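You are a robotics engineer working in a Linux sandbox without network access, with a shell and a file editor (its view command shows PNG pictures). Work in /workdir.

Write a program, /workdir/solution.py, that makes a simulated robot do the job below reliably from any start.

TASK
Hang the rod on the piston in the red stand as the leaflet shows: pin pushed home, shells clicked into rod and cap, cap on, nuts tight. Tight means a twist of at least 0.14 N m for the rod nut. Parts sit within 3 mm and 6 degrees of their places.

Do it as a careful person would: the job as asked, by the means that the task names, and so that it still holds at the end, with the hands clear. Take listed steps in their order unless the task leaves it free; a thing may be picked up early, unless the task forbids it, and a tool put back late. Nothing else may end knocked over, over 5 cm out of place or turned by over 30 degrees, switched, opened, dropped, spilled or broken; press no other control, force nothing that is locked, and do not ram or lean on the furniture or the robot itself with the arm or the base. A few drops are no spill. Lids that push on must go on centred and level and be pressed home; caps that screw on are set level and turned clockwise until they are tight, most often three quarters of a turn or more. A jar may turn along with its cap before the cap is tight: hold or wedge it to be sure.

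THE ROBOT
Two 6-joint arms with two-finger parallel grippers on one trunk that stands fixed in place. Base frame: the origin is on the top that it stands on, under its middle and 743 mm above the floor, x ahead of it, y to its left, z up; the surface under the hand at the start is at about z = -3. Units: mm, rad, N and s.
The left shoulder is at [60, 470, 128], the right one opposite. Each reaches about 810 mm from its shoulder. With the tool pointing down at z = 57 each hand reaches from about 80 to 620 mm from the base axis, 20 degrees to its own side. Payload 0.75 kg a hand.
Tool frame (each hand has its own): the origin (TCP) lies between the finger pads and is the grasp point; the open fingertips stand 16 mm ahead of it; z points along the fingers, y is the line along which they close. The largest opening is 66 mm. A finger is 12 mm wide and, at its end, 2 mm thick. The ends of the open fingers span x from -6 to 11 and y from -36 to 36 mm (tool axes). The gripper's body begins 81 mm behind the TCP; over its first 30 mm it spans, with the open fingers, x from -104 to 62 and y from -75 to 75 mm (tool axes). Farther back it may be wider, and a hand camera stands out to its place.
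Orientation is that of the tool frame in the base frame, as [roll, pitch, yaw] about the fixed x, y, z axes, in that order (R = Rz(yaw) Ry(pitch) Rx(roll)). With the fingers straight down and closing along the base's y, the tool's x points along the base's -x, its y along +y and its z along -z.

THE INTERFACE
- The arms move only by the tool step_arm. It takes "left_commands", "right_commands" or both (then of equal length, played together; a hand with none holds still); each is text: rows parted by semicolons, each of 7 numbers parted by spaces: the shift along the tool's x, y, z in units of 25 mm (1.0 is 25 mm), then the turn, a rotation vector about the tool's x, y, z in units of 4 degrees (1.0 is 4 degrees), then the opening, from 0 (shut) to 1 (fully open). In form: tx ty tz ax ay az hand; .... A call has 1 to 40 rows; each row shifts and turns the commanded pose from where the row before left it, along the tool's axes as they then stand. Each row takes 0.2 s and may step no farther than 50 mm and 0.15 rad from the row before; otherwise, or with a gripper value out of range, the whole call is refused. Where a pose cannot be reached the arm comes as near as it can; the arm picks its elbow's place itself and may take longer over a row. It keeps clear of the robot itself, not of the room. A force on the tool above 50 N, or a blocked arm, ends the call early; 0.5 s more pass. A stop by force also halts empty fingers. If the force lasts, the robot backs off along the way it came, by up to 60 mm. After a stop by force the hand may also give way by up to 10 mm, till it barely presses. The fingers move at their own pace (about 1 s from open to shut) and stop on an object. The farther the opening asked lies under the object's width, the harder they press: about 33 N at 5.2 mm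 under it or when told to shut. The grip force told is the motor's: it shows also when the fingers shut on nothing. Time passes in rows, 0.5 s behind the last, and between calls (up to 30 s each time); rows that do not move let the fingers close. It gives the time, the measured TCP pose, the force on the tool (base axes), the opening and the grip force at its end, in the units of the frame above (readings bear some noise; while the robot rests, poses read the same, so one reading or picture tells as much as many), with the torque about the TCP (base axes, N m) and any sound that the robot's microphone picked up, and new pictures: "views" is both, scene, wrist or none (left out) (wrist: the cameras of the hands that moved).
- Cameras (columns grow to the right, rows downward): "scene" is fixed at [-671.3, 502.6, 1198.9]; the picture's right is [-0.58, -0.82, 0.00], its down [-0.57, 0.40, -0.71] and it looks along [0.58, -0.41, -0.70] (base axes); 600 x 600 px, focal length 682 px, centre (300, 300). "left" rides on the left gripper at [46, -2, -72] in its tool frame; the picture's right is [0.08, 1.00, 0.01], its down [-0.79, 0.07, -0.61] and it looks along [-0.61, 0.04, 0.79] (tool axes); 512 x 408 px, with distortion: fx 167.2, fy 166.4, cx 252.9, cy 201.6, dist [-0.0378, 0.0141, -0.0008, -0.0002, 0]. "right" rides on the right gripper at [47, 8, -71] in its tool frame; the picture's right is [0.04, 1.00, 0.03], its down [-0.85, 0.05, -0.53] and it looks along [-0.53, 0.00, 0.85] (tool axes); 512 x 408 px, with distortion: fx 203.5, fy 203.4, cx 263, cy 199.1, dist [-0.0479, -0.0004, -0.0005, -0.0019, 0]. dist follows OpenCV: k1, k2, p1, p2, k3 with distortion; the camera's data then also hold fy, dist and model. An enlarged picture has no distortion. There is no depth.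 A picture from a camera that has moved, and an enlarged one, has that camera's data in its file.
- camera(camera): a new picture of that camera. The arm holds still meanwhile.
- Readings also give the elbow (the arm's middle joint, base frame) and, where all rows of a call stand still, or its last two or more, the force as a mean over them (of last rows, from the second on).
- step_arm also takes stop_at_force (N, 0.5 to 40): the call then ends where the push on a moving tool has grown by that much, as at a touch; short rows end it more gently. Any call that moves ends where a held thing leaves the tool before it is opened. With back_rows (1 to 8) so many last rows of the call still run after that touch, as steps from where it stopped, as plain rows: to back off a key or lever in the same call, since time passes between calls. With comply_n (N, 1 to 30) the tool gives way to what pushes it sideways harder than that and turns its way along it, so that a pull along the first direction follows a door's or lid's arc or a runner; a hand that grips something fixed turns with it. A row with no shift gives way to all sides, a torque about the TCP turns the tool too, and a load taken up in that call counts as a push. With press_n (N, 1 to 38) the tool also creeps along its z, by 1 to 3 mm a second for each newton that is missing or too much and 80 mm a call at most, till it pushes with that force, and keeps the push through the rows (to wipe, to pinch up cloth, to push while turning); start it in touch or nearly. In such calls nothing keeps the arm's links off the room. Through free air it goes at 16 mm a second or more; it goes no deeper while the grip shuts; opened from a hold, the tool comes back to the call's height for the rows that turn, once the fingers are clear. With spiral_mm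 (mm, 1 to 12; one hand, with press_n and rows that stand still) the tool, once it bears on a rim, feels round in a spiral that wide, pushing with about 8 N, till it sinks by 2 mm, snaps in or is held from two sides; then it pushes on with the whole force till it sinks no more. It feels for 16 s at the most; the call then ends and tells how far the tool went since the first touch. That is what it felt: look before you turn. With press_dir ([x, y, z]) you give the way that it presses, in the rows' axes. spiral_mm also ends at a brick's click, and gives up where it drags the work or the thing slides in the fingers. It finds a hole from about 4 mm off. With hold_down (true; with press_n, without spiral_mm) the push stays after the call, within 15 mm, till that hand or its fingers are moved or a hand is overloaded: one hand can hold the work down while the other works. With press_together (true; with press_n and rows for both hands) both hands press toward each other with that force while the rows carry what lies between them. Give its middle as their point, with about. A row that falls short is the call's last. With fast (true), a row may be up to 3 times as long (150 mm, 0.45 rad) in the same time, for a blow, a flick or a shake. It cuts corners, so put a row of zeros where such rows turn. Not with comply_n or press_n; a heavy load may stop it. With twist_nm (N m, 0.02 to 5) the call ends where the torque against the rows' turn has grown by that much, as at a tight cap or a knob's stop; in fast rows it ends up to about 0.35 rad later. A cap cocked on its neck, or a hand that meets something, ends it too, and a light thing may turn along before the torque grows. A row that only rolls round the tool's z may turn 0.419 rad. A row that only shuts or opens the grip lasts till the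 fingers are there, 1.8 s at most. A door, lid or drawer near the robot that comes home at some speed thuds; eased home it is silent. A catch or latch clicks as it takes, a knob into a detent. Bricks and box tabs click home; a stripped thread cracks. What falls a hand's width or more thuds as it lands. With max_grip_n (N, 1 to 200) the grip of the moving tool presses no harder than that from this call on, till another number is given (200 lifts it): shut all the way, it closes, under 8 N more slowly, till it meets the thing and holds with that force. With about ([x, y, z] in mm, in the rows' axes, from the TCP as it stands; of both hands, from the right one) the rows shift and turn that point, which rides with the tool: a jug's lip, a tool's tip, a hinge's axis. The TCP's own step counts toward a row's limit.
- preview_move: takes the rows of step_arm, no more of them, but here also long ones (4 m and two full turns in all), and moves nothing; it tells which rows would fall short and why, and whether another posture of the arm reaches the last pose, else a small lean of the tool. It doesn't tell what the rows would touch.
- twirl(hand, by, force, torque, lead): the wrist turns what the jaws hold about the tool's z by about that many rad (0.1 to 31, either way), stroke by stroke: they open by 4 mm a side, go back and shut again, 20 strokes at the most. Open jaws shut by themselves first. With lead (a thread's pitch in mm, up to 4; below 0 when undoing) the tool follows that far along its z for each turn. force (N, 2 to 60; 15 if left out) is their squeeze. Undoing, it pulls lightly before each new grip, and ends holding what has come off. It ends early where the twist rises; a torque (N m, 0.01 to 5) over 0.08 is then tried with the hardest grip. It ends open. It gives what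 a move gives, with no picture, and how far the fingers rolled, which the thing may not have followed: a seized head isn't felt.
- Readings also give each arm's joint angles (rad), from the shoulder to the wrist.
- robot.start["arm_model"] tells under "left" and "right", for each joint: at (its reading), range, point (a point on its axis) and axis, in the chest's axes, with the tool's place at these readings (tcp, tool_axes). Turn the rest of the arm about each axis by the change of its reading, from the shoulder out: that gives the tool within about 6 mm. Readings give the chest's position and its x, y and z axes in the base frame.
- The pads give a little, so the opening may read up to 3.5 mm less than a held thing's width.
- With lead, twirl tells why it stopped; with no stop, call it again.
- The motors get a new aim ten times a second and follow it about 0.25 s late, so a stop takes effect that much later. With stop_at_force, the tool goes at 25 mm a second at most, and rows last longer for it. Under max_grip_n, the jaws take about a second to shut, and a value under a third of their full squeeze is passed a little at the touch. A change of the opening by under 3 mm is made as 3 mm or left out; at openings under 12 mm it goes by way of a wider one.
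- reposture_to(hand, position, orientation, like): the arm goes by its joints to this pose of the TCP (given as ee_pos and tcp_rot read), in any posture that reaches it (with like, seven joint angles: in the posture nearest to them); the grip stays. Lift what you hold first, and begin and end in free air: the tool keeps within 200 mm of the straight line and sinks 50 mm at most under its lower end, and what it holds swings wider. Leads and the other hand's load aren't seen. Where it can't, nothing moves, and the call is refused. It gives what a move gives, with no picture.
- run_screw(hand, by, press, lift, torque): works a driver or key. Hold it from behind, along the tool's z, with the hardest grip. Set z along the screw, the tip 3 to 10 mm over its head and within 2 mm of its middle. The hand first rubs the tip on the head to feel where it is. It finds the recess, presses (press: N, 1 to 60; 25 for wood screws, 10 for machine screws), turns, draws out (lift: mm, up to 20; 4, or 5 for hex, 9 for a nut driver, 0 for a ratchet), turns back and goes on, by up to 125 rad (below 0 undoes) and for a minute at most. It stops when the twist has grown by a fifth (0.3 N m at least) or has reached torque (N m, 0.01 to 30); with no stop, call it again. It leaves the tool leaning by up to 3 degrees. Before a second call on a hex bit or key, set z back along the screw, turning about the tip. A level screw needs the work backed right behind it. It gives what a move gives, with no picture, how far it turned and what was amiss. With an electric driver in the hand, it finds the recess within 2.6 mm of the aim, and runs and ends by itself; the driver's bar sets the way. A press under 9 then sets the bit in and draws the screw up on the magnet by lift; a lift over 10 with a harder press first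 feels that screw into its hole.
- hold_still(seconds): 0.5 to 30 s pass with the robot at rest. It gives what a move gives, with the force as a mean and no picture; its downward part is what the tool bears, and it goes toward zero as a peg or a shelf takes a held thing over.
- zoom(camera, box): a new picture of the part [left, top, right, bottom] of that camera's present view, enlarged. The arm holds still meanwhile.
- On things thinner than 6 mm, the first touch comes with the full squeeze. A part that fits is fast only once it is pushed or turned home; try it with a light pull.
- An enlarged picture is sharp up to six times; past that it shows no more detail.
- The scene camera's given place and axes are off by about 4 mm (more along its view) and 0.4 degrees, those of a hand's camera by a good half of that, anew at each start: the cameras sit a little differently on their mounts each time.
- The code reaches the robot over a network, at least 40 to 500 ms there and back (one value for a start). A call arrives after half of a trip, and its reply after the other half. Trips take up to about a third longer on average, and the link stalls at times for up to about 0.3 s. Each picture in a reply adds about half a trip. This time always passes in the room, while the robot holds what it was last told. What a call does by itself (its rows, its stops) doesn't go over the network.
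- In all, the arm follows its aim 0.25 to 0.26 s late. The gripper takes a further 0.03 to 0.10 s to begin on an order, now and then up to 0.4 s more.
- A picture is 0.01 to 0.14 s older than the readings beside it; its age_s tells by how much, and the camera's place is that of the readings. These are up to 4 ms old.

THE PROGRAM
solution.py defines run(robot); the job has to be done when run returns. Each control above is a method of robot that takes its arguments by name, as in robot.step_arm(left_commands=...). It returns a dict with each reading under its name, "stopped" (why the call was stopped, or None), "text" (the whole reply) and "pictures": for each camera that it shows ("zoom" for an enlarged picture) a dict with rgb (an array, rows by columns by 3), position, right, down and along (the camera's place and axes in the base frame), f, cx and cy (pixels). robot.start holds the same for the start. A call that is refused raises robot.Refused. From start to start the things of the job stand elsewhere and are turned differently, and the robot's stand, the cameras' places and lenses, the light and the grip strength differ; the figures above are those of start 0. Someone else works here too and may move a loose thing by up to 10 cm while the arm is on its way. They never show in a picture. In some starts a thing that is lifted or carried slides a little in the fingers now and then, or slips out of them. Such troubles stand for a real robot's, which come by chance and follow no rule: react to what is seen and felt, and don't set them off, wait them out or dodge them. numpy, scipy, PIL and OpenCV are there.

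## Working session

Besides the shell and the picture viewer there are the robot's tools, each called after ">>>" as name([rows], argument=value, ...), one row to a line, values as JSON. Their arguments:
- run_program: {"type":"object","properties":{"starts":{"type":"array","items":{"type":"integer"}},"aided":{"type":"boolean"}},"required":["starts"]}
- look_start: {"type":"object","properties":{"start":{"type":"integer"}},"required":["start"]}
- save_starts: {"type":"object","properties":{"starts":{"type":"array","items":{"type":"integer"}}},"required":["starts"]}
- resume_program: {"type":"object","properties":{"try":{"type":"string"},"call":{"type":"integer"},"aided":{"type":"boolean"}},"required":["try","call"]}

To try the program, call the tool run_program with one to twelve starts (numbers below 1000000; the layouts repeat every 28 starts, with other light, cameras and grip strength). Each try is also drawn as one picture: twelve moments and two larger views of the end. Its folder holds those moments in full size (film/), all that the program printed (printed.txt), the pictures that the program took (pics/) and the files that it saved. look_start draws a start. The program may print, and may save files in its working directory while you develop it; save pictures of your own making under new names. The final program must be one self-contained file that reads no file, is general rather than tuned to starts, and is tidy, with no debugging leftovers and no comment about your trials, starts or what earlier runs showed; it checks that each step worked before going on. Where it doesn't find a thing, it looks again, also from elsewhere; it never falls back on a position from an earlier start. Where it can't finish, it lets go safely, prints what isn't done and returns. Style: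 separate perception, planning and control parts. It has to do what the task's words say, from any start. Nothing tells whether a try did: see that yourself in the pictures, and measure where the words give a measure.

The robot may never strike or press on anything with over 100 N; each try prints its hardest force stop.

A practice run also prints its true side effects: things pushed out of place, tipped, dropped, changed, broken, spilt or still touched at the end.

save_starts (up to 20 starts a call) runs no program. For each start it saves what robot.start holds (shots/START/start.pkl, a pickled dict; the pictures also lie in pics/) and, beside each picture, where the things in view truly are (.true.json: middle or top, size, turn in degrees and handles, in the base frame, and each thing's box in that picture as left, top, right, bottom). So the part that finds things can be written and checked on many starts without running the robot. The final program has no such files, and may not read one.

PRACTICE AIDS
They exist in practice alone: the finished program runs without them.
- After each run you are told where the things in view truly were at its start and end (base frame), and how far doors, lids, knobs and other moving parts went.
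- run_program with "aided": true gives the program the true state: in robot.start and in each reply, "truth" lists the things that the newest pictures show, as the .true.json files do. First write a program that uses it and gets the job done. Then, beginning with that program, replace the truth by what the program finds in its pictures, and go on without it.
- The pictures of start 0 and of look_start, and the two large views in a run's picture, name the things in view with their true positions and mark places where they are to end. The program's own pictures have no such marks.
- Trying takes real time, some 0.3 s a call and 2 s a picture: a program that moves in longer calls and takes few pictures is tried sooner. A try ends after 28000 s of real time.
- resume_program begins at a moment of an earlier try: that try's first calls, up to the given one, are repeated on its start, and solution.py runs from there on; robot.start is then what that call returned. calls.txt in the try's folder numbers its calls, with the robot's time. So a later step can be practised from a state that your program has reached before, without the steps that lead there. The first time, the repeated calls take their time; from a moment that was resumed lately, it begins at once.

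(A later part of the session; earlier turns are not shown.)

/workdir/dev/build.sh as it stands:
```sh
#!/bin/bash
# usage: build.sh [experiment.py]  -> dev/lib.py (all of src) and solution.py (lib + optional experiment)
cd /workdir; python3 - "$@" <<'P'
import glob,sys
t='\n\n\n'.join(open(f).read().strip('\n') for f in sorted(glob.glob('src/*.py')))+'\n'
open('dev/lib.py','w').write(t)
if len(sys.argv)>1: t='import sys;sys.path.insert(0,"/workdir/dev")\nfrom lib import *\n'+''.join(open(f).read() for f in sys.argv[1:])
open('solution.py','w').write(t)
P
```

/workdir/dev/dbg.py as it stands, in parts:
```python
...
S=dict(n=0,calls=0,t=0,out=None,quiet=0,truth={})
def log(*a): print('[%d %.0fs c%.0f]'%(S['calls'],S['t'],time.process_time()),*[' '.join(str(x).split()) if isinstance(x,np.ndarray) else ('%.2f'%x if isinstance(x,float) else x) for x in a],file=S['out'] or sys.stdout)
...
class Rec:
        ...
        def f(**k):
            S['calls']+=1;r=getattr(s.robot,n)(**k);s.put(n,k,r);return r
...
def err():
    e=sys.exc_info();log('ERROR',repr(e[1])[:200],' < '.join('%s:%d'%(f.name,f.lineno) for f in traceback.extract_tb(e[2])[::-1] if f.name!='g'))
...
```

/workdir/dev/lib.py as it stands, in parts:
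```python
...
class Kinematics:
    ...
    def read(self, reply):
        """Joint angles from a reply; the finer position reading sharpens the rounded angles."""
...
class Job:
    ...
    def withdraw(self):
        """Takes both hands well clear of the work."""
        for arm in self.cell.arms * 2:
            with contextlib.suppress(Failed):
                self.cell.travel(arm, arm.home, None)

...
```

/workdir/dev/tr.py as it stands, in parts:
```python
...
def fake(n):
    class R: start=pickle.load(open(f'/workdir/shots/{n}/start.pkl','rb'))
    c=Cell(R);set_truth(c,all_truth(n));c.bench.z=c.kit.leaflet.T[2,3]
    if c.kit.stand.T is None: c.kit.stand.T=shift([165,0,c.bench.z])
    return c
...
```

>>> run_program(starts=[76,77,78,79,80,81,82,83,68,74,72,75], aided=true)

```text
start 76: the program crashed; ended at 196 s after 60 calls; force stops 0; side effects: none; picture: runs/035_start76/film.png
truly, at the start (base frame, mm): studded rod middle [141.0, 180.0, 5.0], turned 146.0 degrees; wrist pin middle [103.0, 323.0, 17.0], turned -89.0 degrees; rod cap middle [271.0, -38.0, 10.0], turned -94.0 degrees; bearing shell middle [80.0, -75.0, 19.0], turned 129.0 degrees; bearing shell middle [237.0, -260.0, 6.0], turned 61.0 degrees; rod nut middle [151.0, -280.0, 0.0], turned 31.0 degrees; rod nut middle [133.0, -352.0, 0.0], turned -103.0 degrees; leaflet middle [395.0, 332.0, 134.0], turned -92.0 degrees; lead chart middle [714.0, 316.0, 137.0], turned 91.0 degrees
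truly, at the end (base frame, mm): studded rod middle [141.0, 180.0, 5.0], turned 146.0 degrees; wrist pin middle [103.0, 323.0, 17.0], turned -89.0 degrees; rod cap middle [271.0, -38.0, 10.0], turned -94.0 degrees; bearing shell middle [80.0, -75.0, 19.0], turned 129.0 degrees; bearing shell middle [237.0, -260.0, 6.0], turned 61.0 degrees; rod nut middle [151.0, -280.0, 0.0], turned 31.0 degrees; rod nut middle [133.0, -352.0, 0.0], turned -103.0 degrees; leaflet middle [395.0, 332.0, 134.0], turned -92.0 degrees
Traceback (most recent call last):
  File "solution.py", line 35, in run
    j.withdraw();log('END')
    ~~~~~~~~~~^^
  File "/workdir/dev/lib.py", line 2459, in withdraw
    self.cell.travel(arm, arm.home, None)
    ~~~~~~~~~~~~~~~~^^^^^^^^^^^^^^^^^^^^^
  File "/workdir/dev/dbg.py", line 35, in g
    c=S['calls'];r=f(self,*a,**k);after(self,r,S['calls']-c,*a,**k);return r
                                  ~~~~~^^^^^^^^^^^^^^^^^^^^^^^^^^^^
TypeError: install.<locals>.<lambda>() takes 5 positional arguments but 6 were given

start 77: the program crashed; ended at 175 s after 60 calls; force stops 0; side effects: none; picture: runs/035_start77/film.png
truly, at the start (base frame, mm): studded rod middle [29.0, 153.0, 2.0], turned -160.0 degrees; wrist pin middle [97.0, 254.0, 13.0], turned -85.0 degrees; rod cap middle [234.0, -127.0, 7.0], turned -156.0 degrees; bearing shell middle [92.0, -164.0, 1.0], turned 68.0 degrees; bearing shell middle [190.0, -329.0, 3.0], turned 158.0 degrees; rod nut middle [203.0, -443.0, -2.0], turned -146.0 degrees; rod nut middle [405.0, -236.0, -2.0], turned 54.0 degrees; leaflet middle [423.0, 158.0, 120.0], turned -79.0 degrees; lead chart middle [708.0, 285.0, 120.0], turned 95.0 degrees
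truly, at the end (base frame, mm): studded rod middle [29.0, 153.0, 2.0], turned -160.0 degrees; wrist pin middle [97.0, 254.0, 13.0], turned -85.0 degrees; rod cap middle [234.0, -127.0, 7.0], turned -156.0 degrees; bearing shell middle [92.0, -164.0, 1.0], turned 68.0 degrees; bearing shell middle [190.0, -329.0, 3.0], turned 158.0 degrees; rod nut middle [203.0, -443.0, -2.0], turned -146.0 degrees; rod nut middle [405.0, -236.0, -2.0], turned 54.0 degrees; leaflet middle [423.0, 158.0, 120.0], turned -79.0 degrees
Traceback (most recent call last):
  File "solution.py", line 35, in run
    j.withdraw();log('END')
    ~~~~~~~~~~^^
  File "/workdir/dev/lib.py", line 2459, in withdraw
    self.cell.travel(arm, arm.home, None)
    ~~~~~~~~~~~~~~~~^^^^^^^^^^^^^^^^^^^^^
  File "/workdir/dev/dbg.py", line 35, in g
    c=S['calls'];r=f(self,*a,**k);after(self,r,S['calls']-c,*a,**k);return r
                                  ~~~~~^^^^^^^^^^^^^^^^^^^^^^^^^^^^
TypeError: install.<locals>.<lambda>() takes 5 positional arguments but 6 were given

start 78: the program crashed; ended at 183 s after 60 calls; force stops 0; side effects: none; picture: runs/035_start78/film.png
truly, at the start (base frame, mm): studded rod middle [317.0, 210.0, 3.0], turned -156.0 degrees; wrist pin middle [186.0, 313.0, 14.0], turned -93.0 degrees; rod cap middle [196.0, -194.0, 8.0], turned 157.0 degrees; bearing shell middle [409.0, 25.0, 3.0], turned 158.0 degrees; bearing shell middle [201.0, -306.0, 3.0], turned 167.0 degrees; rod nut middle [353.0, 29.0, -2.0], turned -143.0 degrees; bare piston middle [182.0, -7.0, 31.0], turned 177.0 degrees; leaflet middle [549.0, 293.0, 120.0], turned -91.0 degrees
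truly, at the end (base frame, mm): studded rod middle [317.0, 210.0, 3.0], turned -156.0 degrees; wrist pin middle [186.0, 313.0, 14.0], turned -93.0 degrees; rod cap middle [196.0, -194.0, 8.0], turned 157.0 degrees; bearing shell middle [409.0, 25.0, 3.0], turned 158.0 degrees; bearing shell middle [201.0, -306.0, 3.0], turned 167.0 degrees; rod nut middle [353.0, 29.0, -2.0], turned -143.0 degrees; leaflet middle [549.0, 293.0, 120.0], turned -91.0 degrees
Traceback (most recent call last):
  File "solution.py", line 35, in run
    j.withdraw();log('END')
    ~~~~~~~~~~^^
  File "/workdir/dev/lib.py", line 2459, in withdraw
    self.cell.travel(arm, arm.home, None)
    ~~~~~~~~~~~~~~~~^^^^^^^^^^^^^^^^^^^^^
  File "/workdir/dev/dbg.py", line 35, in g
    c=S['calls'];r=f(self,*a,**k);after(self,r,S['calls']-c,*a,**k);return r
                                  ~~~~~^^^^^^^^^^^^^^^^^^^^^^^^^^^^
TypeError: install.<locals>.<lambda>() takes 5 positional arguments but 6 were given

start 79: the program crashed; ended at 187 s after 62 calls; force stops 0; side effects: none; picture: runs/035_start79/film.png
truly, at the start (base frame, mm): studded rod middle [114.0, 175.0, 8.0], turned -140.0 degrees; wrist pin middle [142.0, 312.0, 19.0], turned -86.0 degrees; rod cap middle [284.0, 38.0, 12.0], turned 112.0 degrees; bearing shell middle [75.0, -114.0, 9.0], turned 75.0 degrees; bearing shell middle [72.0, -295.0, 9.0], turned 29.0 degrees; rod nut middle [1.0, -225.0, 4.0], turned 112.0 degrees; rod nut middle [169.0, -128.0, 4.0], turned 13.0 degrees; bare piston middle [173.0, -7.0, 35.0], turned -176.0 degrees; leaflet middle [440.0, 247.0, 130.0], turned -92.0 degrees
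truly, at the end (base frame, mm): studded rod middle [114.0, 175.0, 8.0], turned -140.0 degrees; wrist pin middle [142.0, 312.0, 19.0], turned -86.0 degrees; rod cap middle [284.0, 38.0, 12.0], turned 112.0 degrees; bearing shell middle [75.0, -114.0, 9.0], turned 75.0 degrees; bearing shell middle [72.0, -295.0, 9.0], turned 29.0 degrees; rod nut middle [1.0, -225.0, 4.0], turned 112.0 degrees; rod nut middle [169.0, -128.0, 4.0], turned 13.0 degrees; leaflet middle [440.0, 247.0, 130.0], turned -92.0 degrees
Traceback (most recent call last):
  File "solution.py", line 35, in run
    j.withdraw();log('END')
    ~~~~~~~~~~^^
  File "/workdir/dev/lib.py", line 2459, in withdraw
    self.cell.travel(arm, arm.home, None)
    ~~~~~~~~~~~~~~~~^^^^^^^^^^^^^^^^^^^^^
  File "/workdir/dev/dbg.py", line 35, in g
    c=S['calls'];r=f(self,*a,**k);after(self,r,S['calls']-c,*a,**k);return r
                                  ~~~~~^^^^^^^^^^^^^^^^^^^^^^^^^^^^
TypeError: install.<locals>.<lambda>() takes 5 positional arguments but 6 were given

start 80: the program crashed; ended at 206 s after 60 calls; force stops 0; side effects: none; picture: runs/035_start80/film.png
truly, at the start (base frame, mm): studded rod middle [232.0, 186.0, 2.0], turned -179.0 degrees; wrist pin middle [197.0, 339.0, 13.0], turned -96.0 degrees; rod cap middle [328.0, -22.0, 7.0], turned 108.0 degrees; bearing shell middle [103.0, 117.0, 1.0], turned -40.0 degrees; bearing shell middle [162.0, -346.0, 3.0], turned -178.0 degrees; rod nut middle [323.0, -319.0, -3.0], turned 141.0 degrees; bare piston middle [175.0, 20.0, 30.0], turned 174.0 degrees; leaflet middle [546.0, 264.0, 114.0], turned -101.0 degrees
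truly, at the end (base frame, mm): studded rod middle [232.0, 186.0, 2.0], turned -179.0 degrees; wrist pin middle [197.0, 339.0, 13.0], turned -96.0 degrees; rod cap middle [328.0, -22.0, 7.0], turned 108.0 degrees; bearing shell middle [103.0, 117.0, 1.0], turned -40.0 degrees; bearing shell middle [162.0, -346.0, 3.0], turned -178.0 degrees; rod nut middle [132.0, -235.0, -3.0], turned 9.0 degrees; rod nut middle [323.0, -319.0, -3.0], turned 141.0 degrees; leaflet middle [546.0, 264.0, 114.0], turned -101.0 degrees
Traceback (most recent call last):
  File "solution.py", line 35, in run
    j.withdraw();log('END')
    ~~~~~~~~~~^^
  File "/workdir/dev/lib.py", line 2459, in withdraw
    self.cell.travel(arm, arm.home, None)
    ~~~~~~~~~~~~~~~~^^^^^^^^^^^^^^^^^^^^^
  File "/workdir/dev/dbg.py", line 35, in g
    c=S['calls'];r=f(self,*a,**k);after(self,r,S['calls']-c,*a,**k);return r
                                  ~~~~~^^^^^^^^^^^^^^^^^^^^^^^^^^^^
TypeError: install.<locals>.<lambda>() takes 5 positional arguments but 6 were given

start 81: the program crashed; ended at 188 s after 60 calls; force stops 0; side effects: none; picture: runs/035_start81/film.png
truly, at the start (base frame, mm): studded rod middle [182.0, 144.0, 2.0], turned 171.0 degrees; wrist pin middle [151.0, 310.0, 13.0], turned -88.0 degrees; rod cap middle [305.0, -47.0, 7.0], turned -98.0 degrees; bearing shell middle [343.0, -229.0, 2.0], turned -60.0 degrees; bearing shell middle [248.0, -437.0, 2.0], turned -69.0 degrees; rod nut middle [307.0, -158.0, -3.0], turned -13.0 degrees; rod nut middle [403.0, -146.0, -3.0], turned 82.0 degrees; leaflet middle [461.0, 231.0, 128.0], turned -76.0 degrees; bare piston middle [171.0, -10.0, 30.0], turned -178.0 degrees; lead chart middle [762.0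, 309.0, 128.0], turned 92.0 degrees
truly, at the end (base frame, mm): studded rod middle [182.0, 144.0, 2.0], turned 171.0 degrees; wrist pin middle [151.0, 310.0, 13.0], turned -88.0 degrees; rod cap middle [305.0, -47.0, 7.0], turned -98.0 degrees; bearing shell middle [343.0, -229.0, 2.0], turned -60.0 degrees; bearing shell middle [248.0, -437.0, 2.0], turned -69.0 degrees; rod nut middle [307.0, -158.0, -3.0], turned -13.0 degrees; rod nut middle [403.0, -146.0, -3.0], turned 82.0 degrees; leaflet middle [461.0, 231.0, 128.0], turned -76.0 degrees
Traceback (most recent call last):
  File "solution.py", line 35, in run
    j.withdraw();log('END')
    ~~~~~~~~~~^^
  File "/workdir/dev/lib.py", line 2459, in withdraw
    self.cell.travel(arm, arm.home, None)
    ~~~~~~~~~~~~~~~~^^^^^^^^^^^^^^^^^^^^^
  File "/workdir/dev/dbg.py", line 35, in g
    c=S['calls'];r=f(self,*a,**k);after(self,r,S['calls']-c,*a,**k);return r
                                  ~~~~~^^^^^^^^^^^^^^^^^^^^^^^^^^^^
TypeError: install.<locals>.<lambda>() takes 5 positional arguments but 6 were given

start 82: the program crashed; ended at 181 s after 60 calls; force stops 0; side effects: none; picture: runs/035_start82/film.png
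truly, at the start (base frame, mm): studded rod middle [268.0, 192.0, 9.0], turned -173.0 degrees; wrist pin middle [189.0, 341.0, 21.0], turned -96.0 degrees; rod cap middle [331.0, -187.0, 14.0], turned 79.0 degrees; bearing shell middle [181.0, -139.0, 10.0], turned 75.0 degrees; bearing shell middle [275.0, -11.0, 10.0], turned -21.0 degrees; rod nut middle [310.0, 8.0, 4.0], turned -92.0 degrees; rod nut middle [176.0, -99.0, 4.0], turned 156.0 degrees; leaflet middle [506.0, 181.0, 138.0], turned -93.0 degrees; bare piston middle [165.0, 22.0, 39.0], turned 174.0 degrees
truly, at the end (base frame, mm): studded rod middle [268.0, 192.0, 9.0], turned -173.0 degrees; wrist pin middle [189.0, 341.0, 21.0], turned -96.0 degrees; rod cap middle [331.0, -187.0, 14.0], turned 79.0 degrees; bearing shell middle [181.0, -139.0, 10.0], turned 75.0 degrees; bearing shell middle [275.0, -11.0, 10.0], turned -21.0 degrees; rod nut middle [310.0, 8.0, 4.0], turned -92.0 degrees; rod nut middle [176.0, -99.0, 4.0], turned 156.0 degrees; leaflet middle [506.0, 181.0, 138.0], turned -93.0 degrees
Traceback (most recent call last):
  File "solution.py", line 35, in run
    j.withdraw();log('END')
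    ~~~~~~~~~~^^
  File "/workdir/dev/lib.py", line 2459, in withdraw
    self.cell.travel(arm, arm.home, None)
    ~~~~~~~~~~~~~~~~^^^^^^^^^^^^^^^^^^^^^
  File "/workdir/dev/dbg.py", line 35, in g
    c=S['calls'];r=f(self,*a,**k);after(self,r,S['calls']-c,*a,**k);return r
                                  ~~~~~^^^^^^^^^^^^^^^^^^^^^^^^^^^^
TypeError: install.<locals>.<lambda>() takes 5 positional arguments but 6 were given

start 83: the program crashed; ended at 182 s after 60 calls; force stops 0; side effects: none; picture: runs/035_start83/film.png
truly, at the start (base frame, mm): studded rod middle [151.0, 223.0, 3.0], turned -163.0 degrees; wrist pin middle [140.0, 321.0, 14.0], turned -84.0 degrees; rod cap middle [403.0, -204.0, 8.0], turned -51.0 degrees; bearing shell middle [245.0, -376.0, 4.0], turned 4.0 degrees; bearing shell middle [207.0, -166.0, 4.0], turned 161.0 degrees; rod nut middle [132.0, 94.0, -2.0], turned -27.0 degrees; rod nut middle [240.0, -296.0, -2.0], turned 99.0 degrees; leaflet middle [397.0, 375.0, 121.0], turned -63.0 degrees; lead chart middle [751.0, 361.0, 116.0], turned 96.0 degrees
truly, at the end (base frame, mm): studded rod middle [151.0, 223.0, 3.0], turned -163.0 degrees; wrist pin middle [140.0, 321.0, 14.0], turned -84.0 degrees; rod cap middle [403.0, -204.0, 8.0], turned -51.0 degrees; bearing shell middle [245.0, -376.0, 4.0], turned 4.0 degrees; bearing shell middle [207.0, -166.0, 4.0], turned 161.0 degrees; rod nut middle [132.0, 94.0, -2.0], turned -27.0 degrees; rod nut middle [240.0, -296.0, -2.0], turned 99.0 degrees; leaflet middle [397.0, 375.0, 121.0], turned -63.0 degrees
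Traceback (most recent call last):
  File "solution.py", line 35, in run
    j.withdraw();log('END')
    ~~~~~~~~~~^^
  File "/workdir/dev/lib.py", line 2459, in withdraw
    self.cell.travel(arm, arm.home, None)
    ~~~~~~~~~~~~~~~~^^^^^^^^^^^^^^^^^^^^^
  File "/workdir/dev/dbg.py", line 35, in g
    c=S['calls'];r=f(self,*a,**k);after(self,r,S['calls']-c,*a,**k);return r
                                  ~~~~~^^^^^^^^^^^^^^^^^^^^^^^^^^^^
TypeError: install.<locals>.<lambda>() takes 5 positional arguments but 6 were given

start 68: the program crashed; ended at 187 s after 60 calls; force stops 0; side effects: none; picture: runs/035_start68/film.png
truly, at the start (base frame, mm): studded rod middle [108.0, 177.0, 7.0], turned 161.0 degrees; wrist pin middle [179.0, 332.0, 19.0], turned -92.0 degrees; rod cap middle [336.0, -87.0, 12.0], turned 36.0 degrees; bearing shell middle [189.0, -305.0, 8.0], turned -2.0 degrees; bearing shell middle [203.0, -424.0, 8.0], turned -110.0 degrees; rod nut middle [77.0, -7.0, 2.0], turned -94.0 degrees; bare piston middle [176.0, 11.0, 37.0], turned 178.0 degrees; leaflet middle [377.0, 218.0, 121.0], turned -81.0 degrees
truly, at the end (base frame, mm): studded rod middle [108.0, 177.0, 7.0], turned 161.0 degrees; wrist pin middle [179.0, 332.0, 19.0], turned -92.0 degrees; rod cap middle [336.0, -87.0, 12.0], turned 36.0 degrees; bearing shell middle [189.0, -305.0, 8.0], turned -2.0 degrees; bearing shell middle [203.0, -424.0, 8.0], turned -110.0 degrees; rod nut middle [77.0, -7.0, 2.0], turned -94.0 degrees; leaflet middle [377.0, 218.0, 121.0], turned -81.0 degrees
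Traceback (most recent call last):
  File "solution.py", line 35, in run
    j.withdraw();log('END')
    ~~~~~~~~~~^^
  File "/workdir/dev/lib.py", line 2459, in withdraw
    self.cell.travel(arm, arm.home, None)
    ~~~~~~~~~~~~~~~~^^^^^^^^^^^^^^^^^^^^^
  File "/workdir/dev/dbg.py", line 35, in g
    c=S['calls'];r=f(self,*a,**k);after(self,r,S['calls']-c,*a,**k);return r
                                  ~~~~~^^^^^^^^^^^^^^^^^^^^^^^^^^^^
TypeError: install.<locals>.<lambda>() takes 5 positional arguments but 6 were given

start 74: the program crashed; ended at 182 s after 60 calls; force stops 0; side effects: none; picture: runs/035_start74/film.png
truly, at the start (base frame, mm): studded rod middle [87.0, 186.0, 7.0], turned -169.0 degrees; wrist pin middle [147.0, 339.0, 18.0], turned -87.0 degrees; rod cap middle [20.0, -214.0, 12.0], turned 168.0 degrees; bearing shell middle [323.0, -331.0, 7.0], turned -156.0 degrees; bearing shell middle [99.0, -303.0, 7.0], turned -167.0 degrees; rod nut middle [94.0, 30.0, 2.0], turned -72.0 degrees; rod nut middle [267.0, 3.0, 2.0], turned -137.0 degrees; leaflet middle [450.0, 310.0, 132.0], turned -75.0 degrees; lead chart middle [758.0, 348.0, 131.0], turned 93.0 degrees
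truly, at the end (base frame, mm): studded rod middle [87.0, 186.0, 7.0], turned -169.0 degrees; wrist pin middle [147.0, 339.0, 18.0], turned -87.0 degrees; rod cap middle [20.0, -214.0, 12.0], turned 168.0 degrees; bearing shell middle [323.0, -331.0, 7.0], turned -156.0 degrees; bearing shell middle [99.0, -303.0, 7.0], turned -167.0 degrees; rod nut middle [94.0, 30.0, 2.0], turned -72.0 degrees; rod nut middle [267.0, 3.0, 2.0], turned -137.0 degrees; leaflet middle [450.0, 310.0, 132.0], turned -75.0 degrees
Traceback (most recent call last):
  File "solution.py", line 35, in run
    j.withdraw();log('END')
    ~~~~~~~~~~^^
  File "/workdir/dev/lib.py", line 2459, in withdraw
    self.cell.travel(arm, arm.home, None)
    ~~~~~~~~~~~~~~~~^^^^^^^^^^^^^^^^^^^^^
  File "/workdir/dev/dbg.py", line 35, in g
    c=S['calls'];r=f(self,*a,**k);after(self,r,S['calls']-c,*a,**k);return r
                                  ~~~~~^^^^^^^^^^^^^^^^^^^^^^^^^^^^
TypeError: install.<locals>.<lambda>() takes 5 positional arguments but 6 were given

start 72: the program crashed; ended at 181 s after 60 calls; force stops 0; side effects: none; picture: runs/035_start72/film.png
truly, at the start (base frame, mm): studded rod middle [76.0, 185.0, 11.0], turned -147.0 degrees; wrist pin middle [157.0, 312.0, 23.0], turned -91.0 degrees; rod cap middle [269.0, -75.0, 16.0], turned -162.0 degrees; bearing shell middle [274.0, 78.0, 11.0], turned 70.0 degrees; bearing shell middle [206.0, -446.0, 11.0], turned 100.0 degrees; rod nut middle [259.0, -256.0, 6.0], turned -34.0 degrees; rod nut middle [287.0, -330.0, 6.0], turned -142.0 degrees; leaflet middle [458.0, 255.0, 136.0], turned -102.0 degrees; bare piston middle [164.0, -8.0, 41.0], turned 179.0 degrees; lead chart middle [768.0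, 285.0, 132.0], turned 89.0 degrees
truly, at the end (base frame, mm): studded rod middle [76.0, 185.0, 11.0], turned -147.0 degrees; wrist pin middle [157.0, 312.0, 23.0], turned -91.0 degrees; rod cap middle [269.0, -75.0, 16.0], turned -162.0 degrees; bearing shell middle [274.0, 78.0, 11.0], turned 70.0 degrees; bearing shell middle [206.0, -446.0, 11.0], turned 100.0 degrees; rod nut middle [259.0, -256.0, 6.0], turned -34.0 degrees; rod nut middle [287.0, -330.0, 6.0], turned -142.0 degrees; leaflet middle [458.0, 255.0, 136.0], turned -102.0 degrees
Traceback (most recent call last):
  File "solution.py", line 35, in run
    j.withdraw();log('END')
    ~~~~~~~~~~^^
  File "/workdir/dev/lib.py", line 2459, in withdraw
    self.cell.travel(arm, arm.home, None)
    ~~~~~~~~~~~~~~~~^^^^^^^^^^^^^^^^^^^^^
  File "/workdir/dev/dbg.py", line 35, in g
    c=S['calls'];r=f(self,*a,**k);after(self,r,S['calls']-c,*a,**k);return r
                                  ~~~~~^^^^^^^^^^^^^^^^^^^^^^^^^^^^
TypeError: install.<locals>.<lambda>() takes 5 positional arguments but 6 were given

start 75: the program crashed; ended at 171 s after 60 calls; force stops 0; side effects: none; picture: runs/035_start75/film.png
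truly, at the start (base frame, mm): studded rod middle [166.0, 225.0, 2.0], turned 177.0 degrees; wrist pin middle [120.0, 292.0, 13.0], turned -86.0 degrees; rod cap middle [25.0, -118.0, 7.0], turned -85.0 degrees; bearing shell middle [300.0, -291.0, 3.0], turned -3.0 degrees; bearing shell middle [77.0, -298.0, 3.0], turned 46.0 degrees; rod nut middle [249.0, -304.0, -2.0], turned -106.0 degrees; rod nut middle [195.0, -390.0, -2.0], turned 144.0 degrees; leaflet middle [442.0, 297.0, 119.0], turned -75.0 degrees; lead chart middle [731.0, 316.0, 135.0], turned 94.0 degrees
truly, at the end (base frame, mm): studded rod middle [166.0, 225.0, 2.0], turned 177.0 degrees; wrist pin middle [120.0, 292.0, 13.0], turned -86.0 degrees; rod cap middle [25.0, -118.0, 7.0], turned -85.0 degrees; bearing shell middle [300.0, -291.0, 3.0], turned -3.0 degrees; bearing shell middle [77.0, -298.0, 3.0], turned 46.0 degrees; rod nut middle [249.0, -304.0, -2.0], turned -106.0 degrees; rod nut middle [195.0, -390.0, -2.0], turned 144.0 degrees; leaflet middle [442.0, 297.0, 119.0], turned -75.0 degrees
Traceback (most recent call last):
  File "solution.py", line 35, in run
    j.withdraw();log('END')
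    ~~~~~~~~~~^^
  File "/workdir/dev/lib.py", line 2459, in withdraw
    self.cell.travel(arm, arm.home, None)
    ~~~~~~~~~~~~~~~~^^^^^^^^^^^^^^^^^^^^^
  File "/workdir/dev/dbg.py", line 35, in g
    c=S['calls'];r=f(self,*a,**k);after(self,r,S['calls']-c,*a,**k);return r
                                  ~~~~~^^^^^^^^^^^^^^^^^^^^^^^^^^^^
TypeError: install.<locals>.<lambda>() takes 5 positional arguments but 6 were given
```

```bash
cd /workdir/dev; sed -n 28,60p dbg.py | cut -c1-220
```

```text
        def f(**k):
            S['calls']+=1;r=getattr(s.robot,n)(**k);s.put(n,k,r);return r
        return f
def wrap_(cls,name,after):
    f=getattr(cls,name)
    @functools.wraps(f)
    def g(self,*a,**k):
        c=S['calls'];r=f(self,*a,**k);after(self,r,S['calls']-c,*a,**k);return r
    setattr(cls,name,g)
def fit_after(f,r,n,*a,**k):
    if S['quiet']: return
    S['n']+=1;who=sys._getframe(2).f_code.co_name;who=sys._getframe(3).f_code.co_name if who=='measure' else who;c=S.get('cell');nm=[p.name for p in ([c.kit.leaflet,*c.kit.fixed,*c.kit.loose] if c else []) if p.shape is 
    log('fit%d'%S['n'],who,*nm,'sc',float(f.score),[e.count for e in f.searches],f.x[:6]*[1,1,1,57.3,57.3,57.3],'sl',np.array([norm(f.slides[e.index])*e.pixel for e in f.searches]),*(['k',float(f.size)] if abs(f.size-1)>
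    if S['out'] and f.views: cv2.imwrite('fit%03d.jpg'%S['n'],overlay(f)[...,::-1])
def install():
    wrap_(Fit,'__init__',fit_after)
    wrap_(Arm,'settle',lambda a,r,n,T,point=TIP,*x,**k:log('settle',a.hand,n,'err',apply(a.pose(),point)-apply(T,point),'deg',gap(a.pose(),T)[1]*57.3))
    wrap_(Arm,'push',lambda a,r,n,T,d,f,point=TIP,*x,**k:log('push',a.hand,n,'missing',float(r),'e',float(a.effort),'err',apply(a.pose(),point)-apply(T,point),'deg',gap(a.pose(),T)[1]*57.3,'F',a.link.readings[a.hand+'_wr
    wrap_(Calibration,'learn',lambda c,r,n,m:norm(m(c.x))>7 and log('cal rejected',c.kin.hand,m(c.x)))
    wrap_(Cell,'travel',lambda c,r,n,a,q:n and log('travel',a.hand,a.q,a.pose()[:3,3].round()))
def begin(robot):
    S['out']=open('out.txt','w',buffering=1);install();return Rec(robot)
def save(obj,name):
    for v in S['cell'].bench.views: v.cache.clear()
    pickle.dump((obj,S['calls'],S['t'],S['n']),open('ck_%s.pkl'%name,'wb'));log('CHECKPOINT',name,'call',S['calls'])
def resume(robot):
    """loads the checkpoint that was saved at this moment of an earlier try"""
    for f in sorted(glob.glob('/workdir/runs/*/ck_*.key'),reverse=True):
        t,p=pickle.load(open(f,'rb'))
        if abs(t-robot.start['t'])<3 and norm(p-np.r_[robot.start['left_ee_pos'],robot.start['right_ee_pos']])<3:
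            obj,S['calls'],S['t'],S['n']=pickle.load(open(f[:-3]+'pkl','rb'));c=S['cell']=getattr(obj,'cell',obj)
            log('resumed',f,t-robot.start['t']);c.link.robot=robot;c.link.readings={**c.link.readings,**robot.start};return obj,f.split('ck_')[-1][:-4]
    raise RuntimeError('no checkpoint')
```

```bash
cd /workdir/dev; python3 - <<'E'
s=open('dbg.py').read()
s=s.replace("""        c=S['calls'];r=f(self,*a,**k);after(self,r,S['calls']-c,*a,**k);return r
""","""        c=S['calls'];r=f(self,*a,**k)
        try: after(self,r,S['calls']-c,*a,**k)
        except Exception as e: log('logerr',name,repr(e))
        return r
""").replace("lambda c,r,n,a,q:n and","lambda c,r,n,a,q,*x:n and")
open('dbg.py','w').write(s)
s=open('e11.py').read()
s=s.replace("    j.withdraw();log('END')","    try: j.withdraw();log('END')\n    except Exception: err();log('CRASH')")
open('e11.py','w').write(s)
E
cd ..; dev/build.sh dev/e11.py; grep -h CHECKPOINT runs/035_start76/out.txt; rm -rf runs/035_*; df -h /workdir | tail -1
```

```text
[58 151s c38] CHECKPOINT 0 call 58
/dev/vda        252G   12G   70G  14% /
```

>>> run_program(starts=[76,77], aided=true)

```text
start 76: the program ran to its end; ended at 715 s after 203 calls; force stops 0; side effects: none; picture: runs/036_start76/film.png
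truly, at the start (base frame, mm): studded rod middle [141.0, 180.0, 5.0], turned 146.0 degrees; wrist pin middle [103.0, 323.0, 17.0], turned -89.0 degrees; rod cap middle [271.0, -38.0, 10.0], turned -94.0 degrees; bearing shell middle [80.0, -75.0, 19.0], turned 129.0 degrees; bearing shell middle [237.0, -260.0, 6.0], turned 61.0 degrees; rod nut middle [151.0, -280.0, 0.0], turned 31.0 degrees; rod nut middle [133.0, -352.0, 0.0], turned -103.0 degrees; leaflet middle [395.0, 332.0, 134.0], turned -92.0 degrees; lead chart middle [714.0, 316.0, 137.0], turned 91.0 degrees
truly, at the end (base frame, mm): studded rod middle [120.0, 4.0, 116.0], turned 1.0 degrees; wrist pin middle [103.0, 323.0, 17.0], turned -89.0 degrees; rod cap middle [271.0, -38.0, 10.0], turned -94.0 degrees; bearing shell middle [80.0, -75.0, 19.0], turned 129.0 degrees; bearing shell middle [237.0, -260.0, 6.0], turned 61.0 degrees; rod nut middle [151.0, -280.0, 0.0], turned 31.0 degrees; rod nut middle [133.0, -352.0, 0.0], turned -103.0 degrees; leaflet middle [395.0, 332.0, 134.0], turned -92.0 degrees

start 77: the program ran to its end; ended at 1967 s after 1182 calls; force stops 0; side effects: none; picture: runs/036_start77/film.png
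truly, at the start (base frame, mm): studded rod middle [29.0, 153.0, 2.0], turned -160.0 degrees; wrist pin middle [97.0, 254.0, 13.0], turned -85.0 degrees; rod cap middle [234.0, -127.0, 7.0], turned -156.0 degrees; bearing shell middle [92.0, -164.0, 1.0], turned 68.0 degrees; bearing shell middle [190.0, -329.0, 3.0], turned 158.0 degrees; rod nut middle [203.0, -443.0, -2.0], turned -146.0 degrees; rod nut middle [405.0, -236.0, -2.0], turned 54.0 degrees; leaflet middle [423.0, 158.0, 120.0], turned -79.0 degrees; lead chart middle [708.0, 285.0, 120.0], turned 95.0 degrees
truly, at the end (base frame, mm): studded rod middle [133.0, -64.0, 99.0], turned 3.0 degrees; wrist pin middle [133.0, -63.0, 32.0], turned 92.0 degrees; rod cap middle [134.0, -65.0, 163.0], turned 3.0 degrees; bearing shell middle [134.0, -65.0, 159.0], turned 3.0 degrees; bearing shell middle [133.0, -64.0, 138.0], turned -177.0 degrees; rod nut middle [132.0, -36.0, 177.0], turned 16.0 degrees; rod nut middle [135.0, -93.0, 176.0], turned -107.0 degrees; leaflet middle [423.0, 158.0, 120.0], turned -79.0 degrees
```

```bash
cd /workdir; cat dev/s.sh; dev/s.sh 036 14 170; cd dev; cat > /tmp/l.py <<'E'
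from dbg import *
import tr
for n in range(28):
    if n==6: continue
    c=tr.fake(n);T=c.kit.stand.T;k=c.kit.size
    print(n,T[:2,3].round(),'%.0f'%np.degrees(np.arctan2(T[1,0],T[0,0])),'%.2f'%k,end=' | ')
E
PYTHONPATH=.:$PYTHONPATH python3 /tmp/l.py
```

```text
#!/bin/bash
# s.sh RUN : one line per start + troubles
for d in /workdir/runs/$1*; do echo "== $(basename $d) $(grep DONE $d/out.txt | tail -1) $(tail -1 $d/out.txt | cut -c1-40)"; grep -E "ERROR|RELOC|REFOUND" $d/out.txt | sed -E "s/ERROR Failed\(//; s/ < attempt.*//; s/require:[0-9]+ < //; s/ c[0-9]+\]/]/; s/:[0-9]+//g" | cut -c1-${3:-150} | head -${2:-5}; done
== 036_start76 [179 387s c116] DONE rod in the piston [203 715s c931] END
[179 387s] 'no hand can bring the pin to its place') fetch < present < start_pin
[181 422s] 'no hand can bring the pin to its place') fetch < present < start_pin
[183 455s] 'no hand can bring the pin to its place') fetch < present < start_pin
[185 488s] 'no hand can bring the pin to its place') fetch < present < start_pin
[187 522s] 'no hand can bring the pin to its place') fetch < present < start_pin
[189 555s] 'no hand can bring the pin to its place') fetch < present < start_pin
[191 589s] 'no hand can bring the pin to its place') fetch < present < start_pin
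[193 622s] 'no hand can bring the pin to its place') fetch < present < start_pin
[195 655s] 'no hand can bring the pin to its place') fetch < present < start_pin
[197 689s] 'a step keeps failing') attempt < run
== 036_start77 [1179 1954s c266] DONE pin checked [1182 1967s c267] END
[339 602s] REFOUND cap [ 232.35 -127.03 6.22] [0. 0.01 1. ]
[427 735s] RELOCATED shell [ 107.57 -205.27 1.25]
[469 792s] RELOCATED shell [ 101.94 -215.61 6.05]
[713 1156s] RELOCATED nut [239.39 -19.71 -2.34]
0 [165.   0.] 0 0.97 | 1 [377.  69.] 179 1.05 | 2 [165.   0.] 0 0.93 | 3 [178.  32.] -6 1.02 | 4 [181. -12.] -2 0.99 | 5 [165.   0.] 0 0.99 | 7 [161.  18.] -4 1.02 | 8 [176.  16.] -3 0.99 | 9 [140. -14.] -3 1.05 | 10 [158.  24.] 6 0.97 | 11 [142. -80.] -6 0.97 | 12 [176.  11.] -2 1.05 | 13 [180.  38.] 6 1.04 | 14 [158. -49.] 2 1.04 | 15 [151. -28.] -2 1.00 | 16 [165.   0.] 0 1.06 | 17 [157. -18.] 4 0.98 | 18 [172.  19.] 3 0.98 | 19 [165.   0.] 0 0.98 | 20 [165.   0.] 0 1.08 | 21 [165.   0.] 0 0.94 | 22 [182.  -7.] -3 1.01 | 23 [173.  -7.] 4 0.95 | 24 [175.  20.] -6 1.00 | 25 [171. -10.] 2 0.98 | 26 [165.  22.] -6 1.04 | 27 [182.   3.] 6 1.01 | 
```

>>> run_program(starts=[78,79,80,81,82,83,68,74,72,75], aided=true)

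```text
start 78: the program ran to its end; ended at 2067 s after 1141 calls; force stops 0; side effects: none; picture: runs/037_start78/film.png
truly, at the start (base frame, mm): studded rod middle [317.0, 210.0, 3.0], turned -156.0 degrees; wrist pin middle [186.0, 313.0, 14.0], turned -93.0 degrees; rod cap middle [196.0, -194.0, 8.0], turned 157.0 degrees; bearing shell middle [409.0, 25.0, 3.0], turned 158.0 degrees; bearing shell middle [201.0, -306.0, 3.0], turned 167.0 degrees; rod nut middle [353.0, 29.0, -2.0], turned -143.0 degrees; bare piston middle [182.0, -7.0, 31.0], turned 177.0 degrees; leaflet middle [549.0, 293.0, 120.0], turned -91.0 degrees
truly, at the end (base frame, mm): studded rod middle [183.0, -8.0, 107.0], turned 177.0 degrees; wrist pin middle [182.0, -8.0, 34.0], turned -93.0 degrees; rod cap middle [183.0, -8.0, 176.0], turned 177.0 degrees; bearing shell middle [183.0, -8.0, 149.0], turned 177.0 degrees; bearing shell middle [183.0, -8.0, 172.0], turned 177.0 degrees; rod nut middle [181.0, -38.0, 191.0], turned 14.0 degrees; rod nut middle [184.0, 23.0, 191.0], turned 130.0 degrees; leaflet middle [549.0, 293.0, 120.0], turned -91.0 degrees

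start 79: the program ran to its end; ended at 1949 s after 1186 calls; force stops 0; side effects: none; picture: runs/037_start79/film.png
truly, at the start (base frame, mm): studded rod middle [114.0, 175.0, 8.0], turned -140.0 degrees; wrist pin middle [142.0, 312.0, 19.0], turned -86.0 degrees; rod cap middle [284.0, 38.0, 12.0], turned 112.0 degrees; bearing shell middle [75.0, -114.0, 9.0], turned 75.0 degrees; bearing shell middle [72.0, -295.0, 9.0], turned 29.0 degrees; rod nut middle [1.0, -225.0, 4.0], turned 112.0 degrees; rod nut middle [169.0, -128.0, 4.0], turned 13.0 degrees; bare piston middle [173.0, -7.0, 35.0], turned -176.0 degrees; leaflet middle [440.0, 247.0, 130.0], turned -92.0 degrees
truly, at the end (base frame, mm): studded rod middle [173.0, -7.0, 106.0], turned 3.0 degrees; wrist pin middle [172.0, -7.0, 37.0], turned 93.0 degrees; rod cap middle [173.0, -6.0, 170.0], turned 3.0 degrees; bearing shell middle [173.0, -6.0, 144.0], turned -177.0 degrees; bearing shell middle [173.0, -6.0, 166.0], turned -177.0 degrees; rod nut middle [171.0, 23.0, 184.0], turned 110.0 degrees; rod nut middle [174.0, -35.0, 184.0], turned -151.0 degrees; leaflet middle [440.0, 247.0, 130.0], turned -92.0 degrees

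start 80: the program ran to its end; ended at 2416 s after 1170 calls; force stops 0; side effects: none; picture: runs/037_start80/film.png
truly, at the start (base frame, mm): studded rod middle [232.0, 186.0, 2.0], turned -179.0 degrees; wrist pin middle [197.0, 339.0, 13.0], turned -96.0 degrees; rod cap middle [328.0, -22.0, 7.0], turned 108.0 degrees; bearing shell middle [103.0, 117.0, 1.0], turned -40.0 degrees; bearing shell middle [162.0, -346.0, 3.0], turned -178.0 degrees; rod nut middle [323.0, -319.0, -3.0], turned 141.0 degrees; bare piston middle [175.0, 20.0, 30.0], turned 174.0 degrees; leaflet middle [546.0, 264.0, 114.0], turned -101.0 degrees
truly, at the end (base frame, mm): studded rod middle [176.0, 20.0, 105.0], turned -8.0 degrees; wrist pin middle [176.0, 20.0, 33.0], turned 82.0 degrees; rod cap middle [176.0, 19.0, 173.0], turned -8.0 degrees; bearing shell middle [176.0, 20.0, 146.0], turned 172.0 degrees; bearing shell middle [176.0, 19.0, 169.0], turned 172.0 degrees; rod nut middle [180.0, 50.0, 187.0], turned -80.0 degrees; leaflet middle [546.0, 264.0, 114.0], turned -101.0 degrees

start 81: the program ran to its end; ended at 977 s after 582 calls; force stops 0; side effects: none; picture: runs/037_start81/film.png
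truly, at the start (base frame, mm): studded rod middle [182.0, 144.0, 2.0], turned 171.0 degrees; wrist pin middle [151.0, 310.0, 13.0], turned -88.0 degrees; rod cap middle [305.0, -47.0, 7.0], turned -98.0 degrees; bearing shell middle [343.0, -229.0, 2.0], turned -60.0 degrees; bearing shell middle [248.0, -437.0, 2.0], turned -69.0 degrees; rod nut middle [307.0, -158.0, -3.0], turned -13.0 degrees; rod nut middle [403.0, -146.0, -3.0], turned 82.0 degrees; leaflet middle [461.0, 231.0, 128.0], turned -76.0 degrees; bare piston middle [171.0, -10.0, 30.0], turned -178.0 degrees; lead chart middle [762.0, 309.0, 128.0], turned 92.0 degrees
truly, at the end (base frame, mm): studded rod middle [172.0, -11.0, 103.0], turned -1.0 degrees; wrist pin middle [166.0, -10.0, 32.0], turned -91.0 degrees; rod cap middle [305.0, -47.0, 7.0], turned -98.0 degrees; bearing shell middle [343.0, -229.0, 2.0], turned -60.0 degrees; bearing shell middle [248.0, -437.0, 2.0], turned -69.0 degrees; rod nut middle [307.0, -158.0, -3.0], turned -13.0 degrees; rod nut middle [403.0, -146.0, -3.0], turned 82.0 degrees; leaflet middle [461.0, 231.0, 128.0], turned -76.0 degrees

start 82: the program ran to its end; ended at 1666 s after 1036 calls; force stops 0; side effects: none; picture: runs/037_start82/film.png
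truly, at the start (base frame, mm): studded rod middle [268.0, 192.0, 9.0], turned -173.0 degrees; wrist pin middle [189.0, 341.0, 21.0], turned -96.0 degrees; rod cap middle [331.0, -187.0, 14.0], turned 79.0 degrees; bearing shell middle [181.0, -139.0, 10.0], turned 75.0 degrees; bearing shell middle [275.0, -11.0, 10.0], turned -21.0 degrees; rod nut middle [310.0, 8.0, 4.0], turned -92.0 degrees; rod nut middle [176.0, -99.0, 4.0], turned 156.0 degrees; leaflet middle [506.0, 181.0, 138.0], turned -93.0 degrees; bare piston middle [165.0, 22.0, 39.0], turned 174.0 degrees
truly, at the end (base frame, mm): studded rod middle [165.0, 22.0, 116.0], turned -6.0 degrees; wrist pin middle [165.0, 22.0, 41.0], turned -96.0 degrees; rod cap middle [165.0, 23.0, 186.0], turned -6.0 degrees; bearing shell middle [165.0, 23.0, 182.0], turned -6.0 degrees; bearing shell middle [165.0, 23.0, 159.0], turned 174.0 degrees; rod nut middle [169.0, 54.0, 201.0], turned 137.0 degrees; rod nut middle [162.0, -8.0, 202.0], turned 174.0 degrees; leaflet middle [506.0, 181.0, 138.0], turned -93.0 degrees

start 83: the program ran to its end; ended at 1696 s after 982 calls; force stops 0; side effects: none; picture: runs/037_start83/film.png
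truly, at the start (base frame, mm): studded rod middle [151.0, 223.0, 3.0], turned -163.0 degrees; wrist pin middle [140.0, 321.0, 14.0], turned -84.0 degrees; rod cap middle [403.0, -204.0, 8.0], turned -51.0 degrees; bearing shell middle [245.0, -376.0, 4.0], turned 4.0 degrees; bearing shell middle [207.0, -166.0, 4.0], turned 161.0 degrees; rod nut middle [132.0, 94.0, -2.0], turned -27.0 degrees; rod nut middle [240.0, -296.0, -2.0], turned 99.0 degrees; leaflet middle [397.0, 375.0, 121.0], turned -63.0 degrees; lead chart middle [751.0, 361.0, 116.0], turned 96.0 degrees
truly, at the end (base frame, mm): studded rod middle [183.0, 4.0, 106.0], turned 5.0 degrees; wrist pin middle [181.0, 3.0, 34.0], turned 93.0 degrees; rod cap middle [183.0, 5.0, 175.0], turned 5.0 degrees; bearing shell middle [183.0, 5.0, 148.0], turned -176.0 degrees; bearing shell middle [183.0, 5.0, 171.0], turned -176.0 degrees; rod nut middle [180.0, 35.0, 189.0], turned 127.0 degrees; rod nut middle [185.0, -25.0, 190.0], turned -169.0 degrees; leaflet middle [397.0, 375.0, 121.0], turned -63.0 degrees

start 68: the program ran to its end; ended at 2104 s after 1164 calls; force stops 0; side effects: none; picture: runs/037_start68/film.png
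truly, at the start (base frame, mm): studded rod middle [108.0, 177.0, 7.0], turned 161.0 degrees; wrist pin middle [179.0, 332.0, 19.0], turned -92.0 degrees; rod cap middle [336.0, -87.0, 12.0], turned 36.0 degrees; bearing shell middle [189.0, -305.0, 8.0], turned -2.0 degrees; bearing shell middle [203.0, -424.0, 8.0], turned -110.0 degrees; rod nut middle [77.0, -7.0, 2.0], turned -94.0 degrees; bare piston middle [176.0, 11.0, 37.0], turned 178.0 degrees; leaflet middle [377.0, 218.0, 121.0], turned -81.0 degrees
truly, at the end (base frame, mm): studded rod middle [175.0, 11.0, 115.0], turned 177.0 degrees; wrist pin middle [175.0, 12.0, 40.0], turned 87.0 degrees; rod cap middle [175.0, 11.0, 187.0], turned 177.0 degrees; bearing shell middle [175.0, 11.0, 159.0], turned -2.0 degrees; bearing shell middle [175.0, 11.0, 183.0], turned -3.0 degrees; rod nut middle [174.0, -21.0, 202.0], turned -27.0 degrees; rod nut middle [177.0, 43.0, 202.0], turned -135.0 degrees; leaflet middle [377.0, 218.0, 121.0], turned -81.0 degrees

start 74: the program ran to its end; ended at 1826 s after 1018 calls; force stops 0; side effects: none; picture: runs/037_start74/film.png
truly, at the start (base frame, mm): studded rod middle [87.0, 186.0, 7.0], turned -169.0 degrees; wrist pin middle [147.0, 339.0, 18.0], turned -87.0 degrees; rod cap middle [20.0, -214.0, 12.0], turned 168.0 degrees; bearing shell middle [323.0, -331.0, 7.0], turned -156.0 degrees; bearing shell middle [99.0, -303.0, 7.0], turned -167.0 degrees; rod nut middle [94.0, 30.0, 2.0], turned -72.0 degrees; rod nut middle [267.0, 3.0, 2.0], turned -137.0 degrees; leaflet middle [450.0, 310.0, 132.0], turned -75.0 degrees; lead chart middle [758.0, 348.0, 131.0], turned 93.0 degrees
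truly, at the end (base frame, mm): studded rod middle [173.0, 20.0, 107.0], turned -179.0 degrees; wrist pin middle [172.0, 19.0, 37.0], turned 91.0 degrees; rod cap middle [173.0, 20.0, 174.0], turned -179.0 degrees; bearing shell middle [173.0, 20.0, 147.0], turned -179.0 degrees; bearing shell middle [173.0, 20.0, 170.0], turned -179.0 degrees; rod nut middle [172.0, 50.0, 188.0], turned -160.0 degrees; rod nut middle [173.0, -9.0, 188.0], turned 24.0 degrees; leaflet middle [450.0, 310.0, 132.0], turned -75.0 degrees

start 72: the program ran to its end; ended at 1990 s after 1156 calls; force stops 0; side effects: none; picture: runs/037_start72/film.png
truly, at the start (base frame, mm): studded rod middle [76.0, 185.0, 11.0], turned -147.0 degrees; wrist pin middle [157.0, 312.0, 23.0], turned -91.0 degrees; rod cap middle [269.0, -75.0, 16.0], turned -162.0 degrees; bearing shell middle [274.0, 78.0, 11.0], turned 70.0 degrees; bearing shell middle [206.0, -446.0, 11.0], turned 100.0 degrees; rod nut middle [259.0, -256.0, 6.0], turned -34.0 degrees; rod nut middle [287.0, -330.0, 6.0], turned -142.0 degrees; leaflet middle [458.0, 255.0, 136.0], turned -102.0 degrees; bare piston middle [164.0, -8.0, 41.0], turned 179.0 degrees; lead chart middle [768.0, 285.0, 132.0], turned 89.0 degrees
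truly, at the end (base frame, mm): studded rod middle [164.0, -8.0, 120.0], turned 179.0 degrees; wrist pin middle [164.0, -8.0, 44.0], turned -91.0 degrees; rod cap middle [164.0, -8.0, 192.0], turned -1.0 degrees; bearing shell middle [164.0, -8.0, 164.0], turned 179.0 degrees; bearing shell middle [164.0, -8.0, 188.0], turned 179.0 degrees; rod nut middle [163.0, -40.0, 208.0], turned -131.0 degrees; rod nut middle [164.0, 24.0, 207.0], turned -11.0 degrees; leaflet middle [458.0, 255.0, 136.0], turned -102.0 degrees

start 75: the program ran to its end; ended at 1730 s after 1059 calls; force stops 0; side effects: none; picture: runs/037_start75/film.png
truly, at the start (base frame, mm): studded rod middle [166.0, 225.0, 2.0], turned 177.0 degrees; wrist pin middle [120.0, 292.0, 13.0], turned -86.0 degrees; rod cap middle [25.0, -118.0, 7.0], turned -85.0 degrees; bearing shell middle [300.0, -291.0, 3.0], turned -3.0 degrees; bearing shell middle [77.0, -298.0, 3.0], turned 46.0 degrees; rod nut middle [249.0, -304.0, -2.0], turned -106.0 degrees; rod nut middle [195.0, -390.0, -2.0], turned 144.0 degrees; leaflet middle [442.0, 297.0, 119.0], turned -75.0 degrees; lead chart middle [731.0, 316.0, 135.0], turned 94.0 degrees
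truly, at the end (base frame, mm): studded rod middle [154.0, -26.0, 103.0], turned 3.0 degrees; wrist pin middle [153.0, -27.0, 33.0], turned 94.0 degrees; rod cap middle [154.0, -26.0, 170.0], turned -176.0 degrees; bearing shell middle [154.0, -26.0, 166.0], turned 4.0 degrees; bearing shell middle [154.0, -26.0, 143.0], turned 3.0 degrees; rod nut middle [152.0, 4.0, 184.0], turned 139.0 degrees; rod nut middle [156.0, -55.0, 184.0], turned 80.0 degrees; leaflet middle [442.0, 297.0, 119.0], turned -75.0 degrees
```

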